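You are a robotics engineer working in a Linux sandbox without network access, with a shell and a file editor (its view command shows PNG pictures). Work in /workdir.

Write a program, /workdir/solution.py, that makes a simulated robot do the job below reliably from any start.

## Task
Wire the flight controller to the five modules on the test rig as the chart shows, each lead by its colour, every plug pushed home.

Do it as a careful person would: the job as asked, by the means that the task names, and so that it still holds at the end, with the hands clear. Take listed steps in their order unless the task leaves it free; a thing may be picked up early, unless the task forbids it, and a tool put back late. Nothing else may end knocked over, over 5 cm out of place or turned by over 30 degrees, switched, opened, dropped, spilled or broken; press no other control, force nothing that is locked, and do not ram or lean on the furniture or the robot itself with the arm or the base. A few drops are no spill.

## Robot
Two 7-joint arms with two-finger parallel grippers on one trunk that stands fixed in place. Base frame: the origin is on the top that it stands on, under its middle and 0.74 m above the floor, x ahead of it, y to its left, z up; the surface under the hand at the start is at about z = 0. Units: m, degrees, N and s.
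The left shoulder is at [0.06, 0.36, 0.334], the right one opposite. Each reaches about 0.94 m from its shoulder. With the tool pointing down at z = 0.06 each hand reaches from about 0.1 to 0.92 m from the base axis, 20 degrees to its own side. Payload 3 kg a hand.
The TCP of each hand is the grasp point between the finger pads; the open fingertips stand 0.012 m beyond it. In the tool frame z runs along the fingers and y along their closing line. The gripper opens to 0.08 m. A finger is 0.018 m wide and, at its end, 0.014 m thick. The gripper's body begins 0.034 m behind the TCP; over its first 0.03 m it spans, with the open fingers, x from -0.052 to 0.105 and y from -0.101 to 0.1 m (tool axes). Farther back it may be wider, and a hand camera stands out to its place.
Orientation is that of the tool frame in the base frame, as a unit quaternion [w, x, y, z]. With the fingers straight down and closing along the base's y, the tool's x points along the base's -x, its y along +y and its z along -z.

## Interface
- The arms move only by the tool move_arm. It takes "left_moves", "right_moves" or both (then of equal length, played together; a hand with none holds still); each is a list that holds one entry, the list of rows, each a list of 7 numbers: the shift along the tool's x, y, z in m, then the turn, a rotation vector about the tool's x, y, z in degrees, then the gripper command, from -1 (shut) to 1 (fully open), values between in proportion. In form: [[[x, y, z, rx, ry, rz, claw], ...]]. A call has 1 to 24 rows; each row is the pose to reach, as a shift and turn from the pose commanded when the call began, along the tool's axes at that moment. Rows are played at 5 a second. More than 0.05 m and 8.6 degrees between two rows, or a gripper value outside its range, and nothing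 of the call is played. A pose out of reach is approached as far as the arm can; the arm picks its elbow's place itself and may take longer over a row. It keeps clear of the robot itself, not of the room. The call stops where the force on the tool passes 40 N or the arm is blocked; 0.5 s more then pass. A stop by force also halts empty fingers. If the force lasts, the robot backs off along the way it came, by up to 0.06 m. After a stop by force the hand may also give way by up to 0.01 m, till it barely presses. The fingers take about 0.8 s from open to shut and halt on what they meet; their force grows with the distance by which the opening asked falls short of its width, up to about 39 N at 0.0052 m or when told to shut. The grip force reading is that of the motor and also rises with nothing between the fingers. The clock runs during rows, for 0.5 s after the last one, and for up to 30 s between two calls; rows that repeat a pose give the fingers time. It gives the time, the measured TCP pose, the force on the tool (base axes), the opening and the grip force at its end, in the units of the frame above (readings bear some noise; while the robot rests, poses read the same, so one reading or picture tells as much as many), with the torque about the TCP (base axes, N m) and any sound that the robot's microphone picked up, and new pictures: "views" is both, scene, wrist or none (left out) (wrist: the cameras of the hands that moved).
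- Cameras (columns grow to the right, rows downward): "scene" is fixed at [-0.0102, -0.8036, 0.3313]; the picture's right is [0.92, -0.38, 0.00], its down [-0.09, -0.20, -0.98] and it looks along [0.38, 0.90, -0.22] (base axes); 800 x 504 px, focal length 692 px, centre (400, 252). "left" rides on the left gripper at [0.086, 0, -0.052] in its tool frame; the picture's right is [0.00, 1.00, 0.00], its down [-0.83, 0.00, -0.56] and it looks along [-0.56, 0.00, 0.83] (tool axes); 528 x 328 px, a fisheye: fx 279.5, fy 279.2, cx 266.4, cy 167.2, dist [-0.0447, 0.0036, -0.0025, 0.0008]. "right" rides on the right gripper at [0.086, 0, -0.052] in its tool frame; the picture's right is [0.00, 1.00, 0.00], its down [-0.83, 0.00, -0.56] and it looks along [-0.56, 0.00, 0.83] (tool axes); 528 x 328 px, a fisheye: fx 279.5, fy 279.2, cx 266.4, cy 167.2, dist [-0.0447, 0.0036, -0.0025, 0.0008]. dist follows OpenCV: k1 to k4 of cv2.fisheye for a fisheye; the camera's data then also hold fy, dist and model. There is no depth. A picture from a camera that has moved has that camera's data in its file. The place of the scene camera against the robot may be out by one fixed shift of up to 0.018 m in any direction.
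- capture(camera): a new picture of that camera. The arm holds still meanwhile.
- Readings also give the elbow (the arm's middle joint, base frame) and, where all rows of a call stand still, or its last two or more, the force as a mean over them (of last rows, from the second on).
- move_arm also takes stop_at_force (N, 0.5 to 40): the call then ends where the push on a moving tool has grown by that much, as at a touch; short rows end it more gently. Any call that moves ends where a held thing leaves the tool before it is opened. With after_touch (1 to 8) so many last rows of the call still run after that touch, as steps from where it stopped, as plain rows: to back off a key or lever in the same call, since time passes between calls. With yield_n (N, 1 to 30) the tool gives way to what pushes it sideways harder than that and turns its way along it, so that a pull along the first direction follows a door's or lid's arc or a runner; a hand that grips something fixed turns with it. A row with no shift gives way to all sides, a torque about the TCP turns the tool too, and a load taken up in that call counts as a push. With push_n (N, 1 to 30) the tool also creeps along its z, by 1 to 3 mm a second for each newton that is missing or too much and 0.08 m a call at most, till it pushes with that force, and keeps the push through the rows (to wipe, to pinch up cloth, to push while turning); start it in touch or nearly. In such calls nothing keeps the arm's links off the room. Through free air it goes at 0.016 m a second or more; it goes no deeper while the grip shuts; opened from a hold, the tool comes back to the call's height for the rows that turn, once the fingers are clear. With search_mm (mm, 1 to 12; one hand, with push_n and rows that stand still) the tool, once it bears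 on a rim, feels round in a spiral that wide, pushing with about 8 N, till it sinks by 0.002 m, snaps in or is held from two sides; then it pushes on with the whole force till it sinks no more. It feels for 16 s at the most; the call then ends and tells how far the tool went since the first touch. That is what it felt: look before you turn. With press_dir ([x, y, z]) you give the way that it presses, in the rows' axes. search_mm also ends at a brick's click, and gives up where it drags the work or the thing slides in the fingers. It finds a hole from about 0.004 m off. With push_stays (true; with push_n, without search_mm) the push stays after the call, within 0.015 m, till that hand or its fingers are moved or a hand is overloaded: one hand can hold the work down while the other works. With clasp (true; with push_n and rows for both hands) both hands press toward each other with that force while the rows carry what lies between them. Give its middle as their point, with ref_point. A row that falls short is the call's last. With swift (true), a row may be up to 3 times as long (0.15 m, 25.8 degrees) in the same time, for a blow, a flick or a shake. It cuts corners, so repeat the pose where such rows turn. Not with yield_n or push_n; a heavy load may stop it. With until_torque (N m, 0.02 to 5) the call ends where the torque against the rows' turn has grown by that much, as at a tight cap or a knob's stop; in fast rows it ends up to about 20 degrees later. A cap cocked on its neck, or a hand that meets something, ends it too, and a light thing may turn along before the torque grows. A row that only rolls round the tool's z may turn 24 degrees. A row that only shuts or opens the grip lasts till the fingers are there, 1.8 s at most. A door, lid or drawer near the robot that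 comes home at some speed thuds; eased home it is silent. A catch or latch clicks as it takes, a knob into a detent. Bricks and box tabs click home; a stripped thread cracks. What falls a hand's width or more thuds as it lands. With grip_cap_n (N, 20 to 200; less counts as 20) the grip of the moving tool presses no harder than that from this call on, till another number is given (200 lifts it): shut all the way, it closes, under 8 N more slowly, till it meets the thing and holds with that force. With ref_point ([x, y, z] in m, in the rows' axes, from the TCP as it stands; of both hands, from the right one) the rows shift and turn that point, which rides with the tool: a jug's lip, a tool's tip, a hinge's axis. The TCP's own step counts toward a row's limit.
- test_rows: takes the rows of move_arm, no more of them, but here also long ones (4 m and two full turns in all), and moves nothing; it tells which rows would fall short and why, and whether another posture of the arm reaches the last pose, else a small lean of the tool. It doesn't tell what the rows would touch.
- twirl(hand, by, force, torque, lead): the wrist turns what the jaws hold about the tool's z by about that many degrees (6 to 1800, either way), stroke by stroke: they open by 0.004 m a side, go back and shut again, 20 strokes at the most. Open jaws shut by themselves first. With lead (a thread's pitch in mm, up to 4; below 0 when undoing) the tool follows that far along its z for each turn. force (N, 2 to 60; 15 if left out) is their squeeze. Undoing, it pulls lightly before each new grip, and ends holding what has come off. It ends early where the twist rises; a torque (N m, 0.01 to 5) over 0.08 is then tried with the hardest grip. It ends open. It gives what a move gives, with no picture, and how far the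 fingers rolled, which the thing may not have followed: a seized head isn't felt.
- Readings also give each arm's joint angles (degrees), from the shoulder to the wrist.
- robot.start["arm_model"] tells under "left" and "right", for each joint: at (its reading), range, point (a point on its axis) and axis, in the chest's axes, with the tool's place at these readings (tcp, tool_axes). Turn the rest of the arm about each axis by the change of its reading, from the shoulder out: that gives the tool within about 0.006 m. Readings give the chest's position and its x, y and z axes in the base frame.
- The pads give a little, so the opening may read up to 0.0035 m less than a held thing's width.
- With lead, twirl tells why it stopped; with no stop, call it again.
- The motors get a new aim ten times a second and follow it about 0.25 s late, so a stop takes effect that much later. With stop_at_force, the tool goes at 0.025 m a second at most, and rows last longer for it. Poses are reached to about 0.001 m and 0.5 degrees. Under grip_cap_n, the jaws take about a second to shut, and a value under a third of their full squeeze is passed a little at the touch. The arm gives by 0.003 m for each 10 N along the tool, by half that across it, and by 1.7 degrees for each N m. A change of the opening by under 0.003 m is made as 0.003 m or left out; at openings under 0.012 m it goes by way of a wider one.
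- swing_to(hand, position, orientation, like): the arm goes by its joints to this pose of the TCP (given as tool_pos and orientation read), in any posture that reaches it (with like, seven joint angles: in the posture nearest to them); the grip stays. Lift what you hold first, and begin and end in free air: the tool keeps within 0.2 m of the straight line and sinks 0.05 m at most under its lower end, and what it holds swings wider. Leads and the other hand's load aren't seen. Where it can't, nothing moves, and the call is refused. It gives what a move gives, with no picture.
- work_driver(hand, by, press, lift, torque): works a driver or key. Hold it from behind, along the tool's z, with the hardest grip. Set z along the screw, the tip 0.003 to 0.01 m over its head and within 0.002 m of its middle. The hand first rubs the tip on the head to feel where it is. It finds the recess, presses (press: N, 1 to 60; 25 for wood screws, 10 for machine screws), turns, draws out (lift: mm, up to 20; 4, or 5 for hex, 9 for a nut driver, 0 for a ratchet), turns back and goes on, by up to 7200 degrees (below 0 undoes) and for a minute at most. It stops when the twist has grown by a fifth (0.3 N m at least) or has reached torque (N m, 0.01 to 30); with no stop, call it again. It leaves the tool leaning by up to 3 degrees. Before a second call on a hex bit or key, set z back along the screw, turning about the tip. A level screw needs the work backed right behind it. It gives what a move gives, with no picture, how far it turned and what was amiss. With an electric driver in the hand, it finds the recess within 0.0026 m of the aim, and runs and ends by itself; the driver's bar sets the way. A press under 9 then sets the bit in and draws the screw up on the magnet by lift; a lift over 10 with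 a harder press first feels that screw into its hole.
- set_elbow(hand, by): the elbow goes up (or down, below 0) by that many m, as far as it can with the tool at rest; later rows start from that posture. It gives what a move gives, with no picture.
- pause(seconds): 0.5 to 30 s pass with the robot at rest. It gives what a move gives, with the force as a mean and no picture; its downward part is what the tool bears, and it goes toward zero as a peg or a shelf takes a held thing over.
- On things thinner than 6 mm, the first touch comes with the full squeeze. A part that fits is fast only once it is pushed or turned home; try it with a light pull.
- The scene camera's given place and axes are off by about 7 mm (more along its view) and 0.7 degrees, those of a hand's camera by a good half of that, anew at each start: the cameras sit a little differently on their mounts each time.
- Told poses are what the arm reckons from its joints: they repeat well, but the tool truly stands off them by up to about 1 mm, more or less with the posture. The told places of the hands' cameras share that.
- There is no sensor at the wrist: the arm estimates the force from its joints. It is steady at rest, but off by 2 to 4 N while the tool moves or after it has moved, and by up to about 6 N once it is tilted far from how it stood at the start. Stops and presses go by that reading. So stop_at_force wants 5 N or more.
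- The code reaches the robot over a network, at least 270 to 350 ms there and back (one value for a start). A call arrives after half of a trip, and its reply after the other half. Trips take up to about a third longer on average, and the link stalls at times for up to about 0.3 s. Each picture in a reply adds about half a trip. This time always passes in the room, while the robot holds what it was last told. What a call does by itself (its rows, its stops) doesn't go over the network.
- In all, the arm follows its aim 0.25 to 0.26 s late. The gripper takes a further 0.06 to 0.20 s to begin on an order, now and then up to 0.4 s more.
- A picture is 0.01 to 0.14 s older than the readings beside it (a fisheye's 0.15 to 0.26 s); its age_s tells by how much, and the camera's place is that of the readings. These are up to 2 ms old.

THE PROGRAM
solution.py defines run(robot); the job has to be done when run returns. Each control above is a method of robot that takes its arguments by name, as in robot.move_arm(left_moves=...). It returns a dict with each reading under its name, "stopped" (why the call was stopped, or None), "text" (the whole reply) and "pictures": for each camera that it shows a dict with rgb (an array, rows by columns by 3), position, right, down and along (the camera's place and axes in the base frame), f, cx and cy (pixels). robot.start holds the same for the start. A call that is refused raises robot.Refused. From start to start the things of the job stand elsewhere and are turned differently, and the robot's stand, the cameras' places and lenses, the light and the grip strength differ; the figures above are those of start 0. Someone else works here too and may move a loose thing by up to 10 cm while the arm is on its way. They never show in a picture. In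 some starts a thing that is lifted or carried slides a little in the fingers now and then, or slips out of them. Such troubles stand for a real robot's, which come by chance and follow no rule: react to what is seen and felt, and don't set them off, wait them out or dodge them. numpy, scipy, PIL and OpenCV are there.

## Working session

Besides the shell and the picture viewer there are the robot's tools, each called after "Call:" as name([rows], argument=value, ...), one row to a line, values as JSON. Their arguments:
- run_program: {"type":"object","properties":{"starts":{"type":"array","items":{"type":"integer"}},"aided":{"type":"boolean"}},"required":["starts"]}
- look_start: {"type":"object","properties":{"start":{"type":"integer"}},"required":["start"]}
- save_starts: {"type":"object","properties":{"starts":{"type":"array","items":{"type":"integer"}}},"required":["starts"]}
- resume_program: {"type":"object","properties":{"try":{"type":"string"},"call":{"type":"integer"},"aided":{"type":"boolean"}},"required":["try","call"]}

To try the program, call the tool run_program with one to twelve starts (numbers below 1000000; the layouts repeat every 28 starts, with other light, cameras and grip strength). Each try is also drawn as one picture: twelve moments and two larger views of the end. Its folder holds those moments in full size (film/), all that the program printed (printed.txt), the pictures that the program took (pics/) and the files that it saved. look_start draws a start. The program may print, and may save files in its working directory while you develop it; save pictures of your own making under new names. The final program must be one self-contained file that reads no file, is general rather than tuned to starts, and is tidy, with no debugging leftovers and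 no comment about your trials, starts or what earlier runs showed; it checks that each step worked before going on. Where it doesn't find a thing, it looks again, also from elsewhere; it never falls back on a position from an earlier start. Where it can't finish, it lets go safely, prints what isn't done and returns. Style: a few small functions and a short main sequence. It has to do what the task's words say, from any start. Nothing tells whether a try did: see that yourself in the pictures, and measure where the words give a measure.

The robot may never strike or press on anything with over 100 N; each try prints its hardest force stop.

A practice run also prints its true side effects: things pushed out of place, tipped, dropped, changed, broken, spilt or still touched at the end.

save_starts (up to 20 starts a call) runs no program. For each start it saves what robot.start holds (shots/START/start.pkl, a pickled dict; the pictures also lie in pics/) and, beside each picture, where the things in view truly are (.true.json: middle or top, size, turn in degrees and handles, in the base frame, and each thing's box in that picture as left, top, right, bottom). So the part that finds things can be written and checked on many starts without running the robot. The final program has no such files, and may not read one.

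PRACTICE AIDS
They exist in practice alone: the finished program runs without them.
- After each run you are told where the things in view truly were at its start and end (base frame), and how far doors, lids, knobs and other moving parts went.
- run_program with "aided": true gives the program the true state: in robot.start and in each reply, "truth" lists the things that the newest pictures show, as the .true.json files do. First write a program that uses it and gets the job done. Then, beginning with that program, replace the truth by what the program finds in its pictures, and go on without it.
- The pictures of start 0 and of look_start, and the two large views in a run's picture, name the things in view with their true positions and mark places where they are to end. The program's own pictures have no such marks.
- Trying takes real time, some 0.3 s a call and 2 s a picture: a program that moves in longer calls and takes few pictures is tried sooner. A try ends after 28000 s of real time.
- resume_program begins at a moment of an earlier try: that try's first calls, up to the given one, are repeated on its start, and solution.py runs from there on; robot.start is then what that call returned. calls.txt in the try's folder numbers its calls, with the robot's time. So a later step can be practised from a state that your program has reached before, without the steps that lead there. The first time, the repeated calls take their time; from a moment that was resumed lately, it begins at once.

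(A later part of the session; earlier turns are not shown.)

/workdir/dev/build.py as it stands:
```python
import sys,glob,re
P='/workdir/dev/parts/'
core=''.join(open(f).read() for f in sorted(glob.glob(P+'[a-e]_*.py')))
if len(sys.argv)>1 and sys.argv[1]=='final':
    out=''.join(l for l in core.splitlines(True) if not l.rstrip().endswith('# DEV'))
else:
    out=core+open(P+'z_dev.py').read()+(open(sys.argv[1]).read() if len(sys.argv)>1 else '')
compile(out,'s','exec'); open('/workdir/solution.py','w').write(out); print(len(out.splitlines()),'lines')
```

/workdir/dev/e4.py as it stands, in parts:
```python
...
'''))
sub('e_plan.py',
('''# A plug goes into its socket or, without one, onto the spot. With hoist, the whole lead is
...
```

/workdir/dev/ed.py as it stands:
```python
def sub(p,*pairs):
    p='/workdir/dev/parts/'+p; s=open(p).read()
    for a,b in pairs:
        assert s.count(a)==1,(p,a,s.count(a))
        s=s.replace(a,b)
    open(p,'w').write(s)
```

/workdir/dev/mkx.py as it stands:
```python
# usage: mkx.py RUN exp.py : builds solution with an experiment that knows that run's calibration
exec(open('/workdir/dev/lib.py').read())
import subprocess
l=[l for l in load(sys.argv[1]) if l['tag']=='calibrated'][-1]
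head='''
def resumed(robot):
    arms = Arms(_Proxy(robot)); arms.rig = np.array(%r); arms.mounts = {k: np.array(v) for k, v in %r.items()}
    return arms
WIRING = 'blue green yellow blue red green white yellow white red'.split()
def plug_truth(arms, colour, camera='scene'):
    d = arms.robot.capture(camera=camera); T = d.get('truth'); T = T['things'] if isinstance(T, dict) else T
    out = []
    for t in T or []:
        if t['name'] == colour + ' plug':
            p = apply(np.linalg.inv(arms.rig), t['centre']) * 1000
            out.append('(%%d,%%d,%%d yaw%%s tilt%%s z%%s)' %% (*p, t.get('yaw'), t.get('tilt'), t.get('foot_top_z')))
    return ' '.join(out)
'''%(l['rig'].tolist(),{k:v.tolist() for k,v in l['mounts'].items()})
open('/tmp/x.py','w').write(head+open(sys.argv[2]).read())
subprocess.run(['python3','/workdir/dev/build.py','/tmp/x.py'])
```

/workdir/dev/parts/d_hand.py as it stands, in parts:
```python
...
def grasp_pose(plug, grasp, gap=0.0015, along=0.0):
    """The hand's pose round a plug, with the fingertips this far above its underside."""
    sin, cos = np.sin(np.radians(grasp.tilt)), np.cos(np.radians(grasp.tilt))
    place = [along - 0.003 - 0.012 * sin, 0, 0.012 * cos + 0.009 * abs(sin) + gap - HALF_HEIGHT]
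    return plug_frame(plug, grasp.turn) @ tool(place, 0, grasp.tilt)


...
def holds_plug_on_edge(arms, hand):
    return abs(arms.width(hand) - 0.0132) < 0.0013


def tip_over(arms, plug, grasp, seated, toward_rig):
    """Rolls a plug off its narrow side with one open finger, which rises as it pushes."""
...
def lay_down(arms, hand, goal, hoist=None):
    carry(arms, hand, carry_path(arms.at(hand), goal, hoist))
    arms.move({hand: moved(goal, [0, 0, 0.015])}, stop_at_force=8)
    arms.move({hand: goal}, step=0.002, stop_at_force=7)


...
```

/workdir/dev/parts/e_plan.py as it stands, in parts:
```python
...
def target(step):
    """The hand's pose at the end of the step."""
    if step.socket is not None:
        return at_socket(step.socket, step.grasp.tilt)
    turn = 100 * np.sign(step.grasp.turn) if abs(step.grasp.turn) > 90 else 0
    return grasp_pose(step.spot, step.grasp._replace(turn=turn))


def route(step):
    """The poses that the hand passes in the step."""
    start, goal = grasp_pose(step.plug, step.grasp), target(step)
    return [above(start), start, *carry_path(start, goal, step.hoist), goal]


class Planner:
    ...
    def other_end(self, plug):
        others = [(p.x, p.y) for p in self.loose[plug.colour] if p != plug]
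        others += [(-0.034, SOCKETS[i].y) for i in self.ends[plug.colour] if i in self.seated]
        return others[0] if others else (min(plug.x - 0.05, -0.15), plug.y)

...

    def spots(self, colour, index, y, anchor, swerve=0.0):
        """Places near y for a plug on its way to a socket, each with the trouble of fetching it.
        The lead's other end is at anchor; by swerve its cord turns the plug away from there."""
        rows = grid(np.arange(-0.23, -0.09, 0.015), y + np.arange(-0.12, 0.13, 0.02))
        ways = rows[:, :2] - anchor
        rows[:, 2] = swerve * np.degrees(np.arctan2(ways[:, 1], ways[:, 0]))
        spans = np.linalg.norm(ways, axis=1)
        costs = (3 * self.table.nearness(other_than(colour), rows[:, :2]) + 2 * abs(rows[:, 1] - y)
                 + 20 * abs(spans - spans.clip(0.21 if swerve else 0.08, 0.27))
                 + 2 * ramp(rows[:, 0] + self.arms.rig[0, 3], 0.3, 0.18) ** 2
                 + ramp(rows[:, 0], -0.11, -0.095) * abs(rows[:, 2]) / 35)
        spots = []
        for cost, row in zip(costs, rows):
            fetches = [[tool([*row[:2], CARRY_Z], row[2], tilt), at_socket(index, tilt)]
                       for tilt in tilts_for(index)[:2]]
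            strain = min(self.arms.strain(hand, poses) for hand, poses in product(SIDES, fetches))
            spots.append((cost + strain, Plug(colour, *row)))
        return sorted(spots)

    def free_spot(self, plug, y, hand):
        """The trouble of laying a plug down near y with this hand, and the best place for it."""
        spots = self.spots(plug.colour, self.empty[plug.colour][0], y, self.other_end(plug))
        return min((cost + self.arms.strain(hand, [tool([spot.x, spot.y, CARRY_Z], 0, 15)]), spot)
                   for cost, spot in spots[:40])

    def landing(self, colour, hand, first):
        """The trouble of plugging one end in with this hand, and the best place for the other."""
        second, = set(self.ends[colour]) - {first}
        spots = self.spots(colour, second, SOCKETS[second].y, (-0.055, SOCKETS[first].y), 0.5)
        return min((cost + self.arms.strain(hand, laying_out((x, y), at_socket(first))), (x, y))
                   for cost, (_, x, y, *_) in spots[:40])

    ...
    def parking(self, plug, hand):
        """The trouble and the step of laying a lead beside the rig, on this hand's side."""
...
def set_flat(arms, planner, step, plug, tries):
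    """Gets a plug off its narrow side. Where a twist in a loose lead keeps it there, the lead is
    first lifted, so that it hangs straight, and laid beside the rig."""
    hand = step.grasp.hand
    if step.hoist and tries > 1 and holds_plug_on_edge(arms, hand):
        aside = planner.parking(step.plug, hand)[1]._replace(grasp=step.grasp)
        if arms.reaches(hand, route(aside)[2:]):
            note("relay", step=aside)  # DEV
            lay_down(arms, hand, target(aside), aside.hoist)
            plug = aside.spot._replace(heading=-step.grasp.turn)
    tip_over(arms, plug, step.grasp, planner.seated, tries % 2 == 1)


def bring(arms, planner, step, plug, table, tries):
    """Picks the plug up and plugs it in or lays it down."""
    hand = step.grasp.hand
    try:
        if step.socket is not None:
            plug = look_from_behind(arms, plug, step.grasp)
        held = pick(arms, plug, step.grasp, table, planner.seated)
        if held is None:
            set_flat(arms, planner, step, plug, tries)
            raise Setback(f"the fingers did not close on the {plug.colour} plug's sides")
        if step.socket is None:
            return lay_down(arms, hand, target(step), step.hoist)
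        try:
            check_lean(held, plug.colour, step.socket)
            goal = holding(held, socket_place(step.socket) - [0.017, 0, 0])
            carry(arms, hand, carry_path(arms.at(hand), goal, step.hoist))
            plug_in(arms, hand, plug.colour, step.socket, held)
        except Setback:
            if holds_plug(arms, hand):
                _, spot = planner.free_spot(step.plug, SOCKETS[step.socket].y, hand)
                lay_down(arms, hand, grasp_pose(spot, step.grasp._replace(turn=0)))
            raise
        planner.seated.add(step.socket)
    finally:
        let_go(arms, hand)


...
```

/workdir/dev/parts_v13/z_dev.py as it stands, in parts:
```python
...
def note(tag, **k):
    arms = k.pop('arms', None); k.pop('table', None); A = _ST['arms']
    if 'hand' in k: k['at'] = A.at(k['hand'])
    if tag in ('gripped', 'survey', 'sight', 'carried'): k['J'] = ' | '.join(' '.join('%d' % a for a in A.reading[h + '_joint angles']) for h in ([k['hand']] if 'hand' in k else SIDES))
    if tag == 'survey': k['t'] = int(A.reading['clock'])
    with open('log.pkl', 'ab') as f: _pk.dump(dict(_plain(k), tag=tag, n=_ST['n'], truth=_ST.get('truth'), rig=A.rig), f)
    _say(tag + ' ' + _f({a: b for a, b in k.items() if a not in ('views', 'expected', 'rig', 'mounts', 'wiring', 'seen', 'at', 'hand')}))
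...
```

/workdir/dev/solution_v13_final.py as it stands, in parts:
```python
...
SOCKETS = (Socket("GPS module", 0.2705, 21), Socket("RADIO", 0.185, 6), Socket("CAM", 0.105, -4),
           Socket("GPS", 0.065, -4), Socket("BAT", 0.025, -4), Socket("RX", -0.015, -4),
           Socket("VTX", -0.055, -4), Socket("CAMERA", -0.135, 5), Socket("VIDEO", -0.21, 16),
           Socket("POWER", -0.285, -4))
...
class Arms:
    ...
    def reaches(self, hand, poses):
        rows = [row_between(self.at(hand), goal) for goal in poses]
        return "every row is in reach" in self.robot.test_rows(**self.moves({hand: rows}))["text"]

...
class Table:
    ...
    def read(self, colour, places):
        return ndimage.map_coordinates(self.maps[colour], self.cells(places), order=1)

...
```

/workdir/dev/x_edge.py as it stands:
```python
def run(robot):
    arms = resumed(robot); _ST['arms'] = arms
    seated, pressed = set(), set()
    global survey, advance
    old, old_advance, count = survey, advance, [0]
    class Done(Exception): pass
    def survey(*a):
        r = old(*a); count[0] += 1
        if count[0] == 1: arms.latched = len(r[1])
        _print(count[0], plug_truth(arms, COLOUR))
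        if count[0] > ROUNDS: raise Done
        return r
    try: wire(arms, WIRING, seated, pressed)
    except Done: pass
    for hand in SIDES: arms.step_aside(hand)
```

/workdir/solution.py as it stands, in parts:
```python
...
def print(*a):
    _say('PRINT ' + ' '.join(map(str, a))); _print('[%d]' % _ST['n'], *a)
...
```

Call:
resume_program(try="049_start317", call=384, aided=true)

```text
start 317: the program ran to its end; ended at 1463 s after 111 calls; force stops 0; side effects: none; picture: runs/053_start317/film.png
truly, at the start (base frame, m): yellow lead middle [0.227, -0.183, 0.003]; yellow plug middle [0.345, -0.147, 0.007], turned -98.0 degrees; yellow plug middle [0.331, -0.25, 0.007], turned -98.0 degrees; blue lead middle [0.191, 0.157, 0.003]; blue plug middle [0.298, 0.219, 0.007], turned -85.0 degrees; blue plug middle [0.308, 0.115, 0.007], turned -85.0 degrees; red lead middle [0.238, 0.021, 0.004]; red plug middle [0.348, 0.063, 0.007], turned -97.0 degrees; red plug middle [0.352, -0.038, 0.007], turned -95.0 degrees; green lead middle [0.294, -0.306, 0.003]; green plug middle [0.42, -0.305, 0.007], turned -116.0 degrees; green plug middle [0.374, -0.399, 0.007], turned -116.0 degrees; white lead middle [0.284, 0.008, 0.003]; white plug middle [0.413, 0.042, 0.007], turned -97.0 degrees; white plug middle [0.373, -0.065, 0.007], turned -96.0 degrees; wiring chart middle [0.669, -0.05, 0.133], turned -90.0 degrees
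truly, at the end (base frame, m): yellow lead middle [0.356, -0.064, 0.015]; yellow plug middle [0.452, 0.055, 0.036], turned -89.0 degrees; yellow plug middle [0.452, -0.185, 0.036], turned -90.0 degrees; blue lead middle [0.352, 0.091, 0.024]; blue plug middle [0.335, 0.22, 0.01], turned 59.0 degrees; blue plug middle [0.327, -0.036, 0.009], turned -152.0 degrees; red lead middle [0.422, 0.327, 0.004]; red plug middle [0.597, 0.391, 0.009], turned -68.0 degrees; green lead middle [0.42, -0.531, 0.003]; green plug middle [0.271, -0.429, 0.007], turned 42.0 degrees; green plug middle [0.595, -0.49, 0.009], turned -72.0 degrees; white lead middle [0.345, -0.186, 0.015]; white plug middle [0.452, -0.105, 0.036], turned -90.0 degrees; white plug middle [0.452, -0.26, 0.036], turned -90.0 degrees; wiring chart middle [0.669, -0.05, 0.133], turned -90.0 degrees
0 before b(-102,-18,-61 s1.28) pitch -5 (-102,-17,9 t90 [0.0, 0.018])
  width 0.0133 (-101,-17,9 t91 [0.0, 0.018])
  v2 True (-122,-10,63 t91 [0.051, 0.074]) (-109,9,9 t89 [0.0, 0.018])
  after (-109,9,9 t89 [0.0, 0.018])
1 before b(-109,8,-71 s1.30) pitch -5 (-109,9,9 t89 [0.0, 0.018])
  width 0.0133 (-109,9,9 t90 [0.0, 0.018])
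  v2 True (-128,5,62 t90 [0.051, 0.074]) (-145,7,13 t99 [-0.001, 0.028])
  after (-137,8,9 t90 [0.0, 0.018])
2 before b(-138,7,-76 s1.29) pitch -6 (-137,8,9 t90 [0.0, 0.018])
  width 0.013 (-137,8,9 t90 [0.0, 0.018])
  v2 True (-129,19,64 t91 [0.052, 0.076]) (-111,18,9 t89 [0.0, 0.019])
  after (-111,18,9 t89 [0.0, 0.019])
3 before b(-112,18,-68 s1.27) pitch -6 (-111,18,9 t89 [0.0, 0.019])
  width 0.0133 (-111,18,9 t89 [0.0, 0.019])
  v2 True (-128,16,61 t90 [0.05, 0.072]) (-144,14,13 t98 [-0.001, 0.027])
  after (-136,14,9 t90 [0.0, 0.018])
```

```bash
cd /workdir && python3 - <<'E'
exec(open('dev/ed.py').read())
sub('e_plan.py',
('''    """Gets a plug off its narrow side. Where a twist in a loose lead keeps it there, the lead is
    first lifted, so that it hangs straight, and laid beside the rig."""
    hand = step.grasp.hand
    if step.hoist and tries > 1 and holds_plug_on_edge(arms, hand):
        aside = planner.parking(step.plug, hand)[1]._replace(grasp=step.grasp)
        if arms.reaches(hand, route(aside)[2:]):
            note("relay", step=aside)  # DEV
            lay_down(arms, hand, target(aside), aside.hoist)
            plug = aside.spot._replace(heading=-step.grasp.turn)
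    tip_over(arms, plug, step.grasp, planner.seated, tries % 2 == 1)
''','''    """Rolls a plug off its narrow side. As the way a lead lies may keep it there, now and then
    the whole lead is first laid out anew, which also lets its other plug fall flat."""
    grasp = step.grasp
    if step.hoist and tries % 3 == 2 and holds_plug_on_edge(arms, grasp.hand):
        plug, grasp = step.spot or planner.resting_place(step), grasp._replace(turn=0)
        note("relay", spot=plug)  # DEV
        lay_down(arms, grasp.hand, grasp_pose(plug, grasp), step.hoist)
    tip_over(arms, plug, grasp, planner.seated, tries % 2 == 1)
'''),
('''                _, spot = planner.free_spot(step.plug, SOCKETS[step.socket].y, hand)
''','''                spot = planner.resting_place(step)
'''),
('''    def spots(self, colour, index, y, anchor, swerve=0.0):
        """Places near y for a plug on its way to a socket, each with the trouble of fetching it.
        The lead's other end is at anchor; by swerve its cord turns the plug away from there."""''',
'''    def spots(self, colour, index, y, anchor, span, swerve=0.0):
        """Places near y for a plug on its way to a socket, each with the trouble of fetching it.
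        The lead's other end is at anchor, at least span away; by swerve it turns the plug."""'''),
('''spans.clip(0.21 if swerve else 0.08, 0.27))''','''spans.clip(span, 0.27))'''),
('''    def free_spot(self, plug, y, hand):
        """The trouble of laying a plug down near y with this hand, and the best place for it."""
        spots = self.spots(plug.colour, self.empty[plug.colour][0], y, self.other_end(plug))
''','''    def free_spot(self, plug, y, hand, hoist=None):
        """The trouble of laying a plug down near y with this hand, and the best place for it."""
        anchor, span = (hoist.landing, 0.23) if hoist else (self.other_end(plug), 0.08)
        spots = self.spots(plug.colour, self.empty[plug.colour][0], y, anchor, span)
'''),
('''    def landing(self, colour, hand, first):''','''    def resting_place(self, step):
        """Where to lay down a plug that cannot go into its socket as it is held."""
        return self.free_spot(step.plug, SOCKETS[step.socket].y, step.grasp.hand, step.hoist)[1]

    def landing(self, colour, hand, first):'''),
('''        spots = self.spots(colour, second, SOCKETS[second].y, (-0.055, SOCKETS[first].y), 0.5)
''','''        anchor = (-0.055, SOCKETS[first].y)
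        spots = self.spots(colour, second, SOCKETS[second].y, anchor, 0.21, 0.5)
'''))
E
(cat dev/x_edge.py; echo "COLOUR, ROUNDS = 'blue', 5") > /tmp/e.py && python3 dev/mkx.py 049_start317 /tmp/e.py
```

```text
1441 lines
```

Call:
resume_program(try="049_start317", call=384, aided=true)

```text
start 317: the program ran to its end; ended at 1676 s after 170 calls; force stops 0; side effects: none; picture: runs/054_start317/film.png
truly, at the start (base frame, m): yellow lead middle [0.227, -0.183, 0.003]; yellow plug middle [0.345, -0.147, 0.007], turned -98.0 degrees; yellow plug middle [0.331, -0.25, 0.007], turned -98.0 degrees; blue lead middle [0.191, 0.157, 0.003]; blue plug middle [0.298, 0.219, 0.007], turned -85.0 degrees; blue plug middle [0.308, 0.115, 0.007], turned -85.0 degrees; red lead middle [0.238, 0.021, 0.004]; red plug middle [0.348, 0.063, 0.007], turned -97.0 degrees; red plug middle [0.352, -0.038, 0.007], turned -95.0 degrees; green lead middle [0.294, -0.306, 0.003]; green plug middle [0.42, -0.305, 0.007], turned -116.0 degrees; green plug middle [0.374, -0.399, 0.007], turned -116.0 degrees; white lead middle [0.284, 0.008, 0.003]; white plug middle [0.413, 0.042, 0.007], turned -97.0 degrees; white plug middle [0.373, -0.065, 0.007], turned -96.0 degrees; wiring chart middle [0.669, -0.05, 0.133], turned -90.0 degrees
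truly, at the end (base frame, m): yellow lead middle [0.356, -0.065, 0.015]; yellow plug middle [0.452, 0.055, 0.036], turned -89.0 degrees; yellow plug middle [0.452, -0.185, 0.036], turned -90.0 degrees; blue lead middle [0.392, 0.137, 0.029]; blue plug middle [0.452, 0.22, 0.036], turned 90.0 degrees; blue plug middle [0.452, 0.015, 0.036], turned 89.0 degrees; red lead middle [0.422, 0.327, 0.004]; red plug middle [0.252, 0.396, 0.007], turned 56.0 degrees; red plug middle [0.597, 0.391, 0.009], turned -68.0 degrees; green lead middle [0.42, -0.531, 0.003]; green plug middle [0.271, -0.429, 0.007], turned 42.0 degrees; green plug middle [0.595, -0.49, 0.009], turned -72.0 degrees; white lead middle [0.345, -0.186, 0.015]; white plug middle [0.452, -0.105, 0.036], turned -90.0 degrees; white plug middle [0.452, -0.26, 0.036], turned -90.0 degrees
1 (-128,272,11 yaw144.0 tilt90 z[0.0, 0.021]) (-102,-17,9 yaw37.0 tilt90 z[0.0, 0.018])
[21] Trying again: the fingers did not close on the blue plug's sides.
2 (-128,272,11 yaw144.0 tilt90 z[0.0, 0.021]) (-102,-17,9 yaw37.0 tilt90 z[0.0, 0.018])
[57] Trying again: the fingers did not close on the blue plug's sides.
3 (-92,265,17 yaw-44.0 tilt55 z[-0.005, 0.039]) (-200,74,7 yaw-5.0 tilt88 z[0.0, 0.015])
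[79] Trying again: the fingers did not close on the blue plug's sides.
4 (-92,249,13 yaw-60.0 tilt60 z[-0.004, 0.03]) (-200,74,7 yaw-6.0 tilt89 z[0.0, 0.014])
5 (-110,249,8 yaw146.0 tilt90 z[0.0, 0.016]) (-11,65,36 yaw90.0 tilt90 z[0.029, 0.043])
6 (-11,270,36 yaw90.0 tilt90 z[0.029, 0.043]) (-11,65,36 yaw89.0 tilt90 z[0.029, 0.043])
```

```bash
cd /workdir && python3 dev/tl.py 054_start317 | cut -c1-300; grep relay runs/054_start317/notes.txt
```

```text
5 ..#...###. L0 $0.7 b(-103,-16,-59) L/12/0 3 ^-125,271 b2.1 g13.3 => the fingers did not close on the b
27 ..#...###. L4 $0.9 b(-130,272,55) R/25/0 0 ^-185,85 b3.15 g13.0 !f [50>-103,251,16 short3 F-1,0,0] => the fingers did not close on the b
63 ..#...###. L4 $0.7 b(-90,263,11) R/25/0 0 ^-170,85 b18.8 g13.3 => the fingers did not close on the b
85 ..#...###. L4 $1.5 b(-201,73,-97) L/0/0 3 ^-125,271 b2.55 SNAP7/-19.1
128 ..##..###. L5 $0.6 b(-111,248,54) R/25/0 0 SNAP5/-9.6 SNAP1/-11.6 SNAP1/-18.6
167 #.##..###. L6
 39 relay spot:b(-95,251,0 s0.00)
```

```bash
cd /workdir && (cat dev/x_edge.py; echo "COLOUR, ROUNDS = 'white', 60") | sed 's/_print(count\[0\], plug_truth(arms, COLOUR))/pass/; s/    for hand in SIDES: arms.step_aside(hand)/    for hand in SIDES: arms.step_aside(hand)\n    report(seated, pressed)/' > /tmp/e.py && python3 dev/mkx.py 049_start315 /tmp/e.py
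```

```text
1442 lines
```

Call:
resume_program(try="049_start315", call=141)

```text
start 315: the program ran to its end; ended at 2460 s after 774 calls; force stops 1, the hardest at 40 N; side effects: none; picture: runs/055_start315/film.png
truly, at the start (base frame, m): yellow lead middle [0.258, -0.294, 0.004]; yellow plug middle [0.373, -0.246, 0.007], turned -91.0 degrees; yellow plug middle [0.368, -0.349, 0.007], turned -93.0 degrees; blue lead middle [0.185, 0.163, 0.003]; blue plug middle [0.302, 0.203, 0.007], turned -96.0 degrees; blue plug middle [0.291, 0.1, 0.007], turned -96.0 degrees; red lead middle [0.261, -0.072, 0.003]; red plug middle [0.32, 0.035, 0.007], turned -54.0 degrees; red plug middle [0.389, -0.053, 0.007], turned -59.0 degrees; green lead middle [0.317, -0.526, 0.003]; green plug middle [0.397, -0.431, 0.007], turned -65.0 degrees; green plug middle [0.441, -0.525, 0.007], turned -65.0 degrees; white lead middle [0.248, -0.191, 0.005]; white plug middle [0.336, -0.108, 0.007], turned -75.0 degrees; white plug middle [0.374, -0.205, 0.007], turned -71.0 degrees; wiring chart middle [0.669, -0.139, 0.133], turned -91.0 degrees
truly, at the end (base frame, m): yellow lead middle [0.356, -0.163, 0.019]; yellow plug middle [0.452, -0.045, 0.036], turned -90.0 degrees; yellow plug middle [0.452, -0.285, 0.036], turned -90.0 degrees; blue lead middle [0.354, 0.033, 0.024]; blue plug middle [0.452, 0.12, 0.036], turned -90.0 degrees; blue plug middle [0.452, -0.085, 0.036], turned 90.0 degrees; red lead middle [0.377, -0.282, 0.016]; red plug middle [0.452, -0.125, 0.036], turned -90.0 degrees; red plug middle [0.452, -0.435, 0.036], turned -91.0 degrees; green lead middle [0.353, -0.079, 0.018]; green plug middle [0.452, 0.035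, 0.036], turned 91.0 degrees; green plug middle [0.452, -0.165, 0.036], turned -90.0 degrees; white lead middle [0.347, -0.291, 0.016]; white plug middle [0.452, -0.36, 0.036], turned 90.0 degrees; white plug middle [0.452, -0.205, 0.036], turned 90.0 degrees
[20] Trying again: the fingers did not close on the white plug's sides.
[54] Trying again: the fingers did not close on the white plug's sides.
[380] Trying again: the red plug did not go into BAT.
[454] Trying again: the fingers did not close on the white plug's sides.
[475] Trying again: the fingers did not close on the cord.
[510] Trying again: the fingers did not close on the white plug's sides.
[774] All five leads are plugged in and pushed home.
```

```bash
cd /workdir && python3 dev/tl.py 055_start315 | cut -c1-260; grep relay runs/055_start315/notes.txt
```

```text
5 .......... L0 $10.6 w(-129,39,-81) L/4/0 >130,510 ^-170,480 crowd[2.17 0] e-0.04 g14.1 => the fingers did not close on the w
26 .......... L0 $10.3 w(-107,19,-69) L/4/25 >130,510 ^-170,480 crowd[0 1.08] e0.015 g13.3 !f [47>126,510,14 short5 F0,0,0] => the fingers did not close on the w
60 .......... L0 $6.6 g(-25,-376,25) R/12/0 5 ^-185,145 b-1.35 nohole SNAP6/-20.7
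103 .....#.... L1 $1.7 g(-214,139,123) R/12/0 1 nohole SNAP6/-16.2 SNAP1/-23.7
139 .#...#.... L2 $1.1 y(134,439,26) L/12/0 7 ^-110,65 b2.4 SNAP5/-9.4 SNAP1/-9.6 SNAP1/-15.6 SNAP1/-22.6
182 .#...#.#.. L3 $1.3 y(-98,65,58) R/0/-12 2 b2.25 nohole nohole nohole SNAP5/-10.8 SNAP1/-17.5
219 .##..#.#.. L4 $0.7 b(140,-447,-20) R/25/0 0 ^-200,125 b2.7 SNAP6/-10.9 SNAP1/-15.8 SNAP1/-24.3
262 ###..#.#.. L5 $1.5 b(-232,130,-132) L/12/0 3 b1.05 SNAP7/-18.7
297 ####.#.#.. L6 $7 r(135,-520,15) R/0/0 9 ^-110,-55 b1.65 nohole nohole nohole SNAP6/-16.3 SNAP1/-24.4
342 ####.#.#.# L7 $3 r(-113,1,71) R/0/0 4 b7.05 crowd[0.17 0.19] g17.8 !!40N !f [376>-98,25,13 short5 F0,-2,0] => the red plug did not go into BAT.
386 ####.#.#.# L7 $1.6 r(-78,12,39) L/12/-12 4 b7.8 crowd[0 0.16] held(-0.3,-2.25,3.6) !f feel1.18 SNAP16/-10.3 SNAP1/-14.3 SNAP1/-21.8
436 ######.#.# L8 $11.9 w(149,493,-29) L/0/0 6 ^-170,-130 b5.7 g13.7 !f [451>166,524,30 short2 F-2,0,-1] => the fingers did not close on the w
460 ######.#.# L8 $8.7 p6.7 => the fingers did not close on the c
481 ######.#.# L8 $9.2 w(156,506,-18) L/25/0 8 ^-110,25 b5.25 g14.1 => the fingers did not close on the w
516 ######.#.# L8 $7.5 w(-119,21,39) R/0/0 6 ^-140,-250 b-1.5 crowd[0.03 0.11] nohole SNAP5/-10.3 SNAP1/-14.4 SNAP1/-22.8
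560 ########.# L9 $5.8 !reach(e arm is stretched) [563>-91,-265,150 short74 F0,-1,0] w(-141,-265,-106) L/25/0 8 held(-0.3,-3.3,3.4) SNAP6/-11.7 SNAP1/-19.4
595 ########## L10
772 ########## L10 => All five leads are plugged in and 
 36 relay spot:w(130,510,0 s0.00)
492 relay spot:w(-95,-170,-0 s0.00)
```

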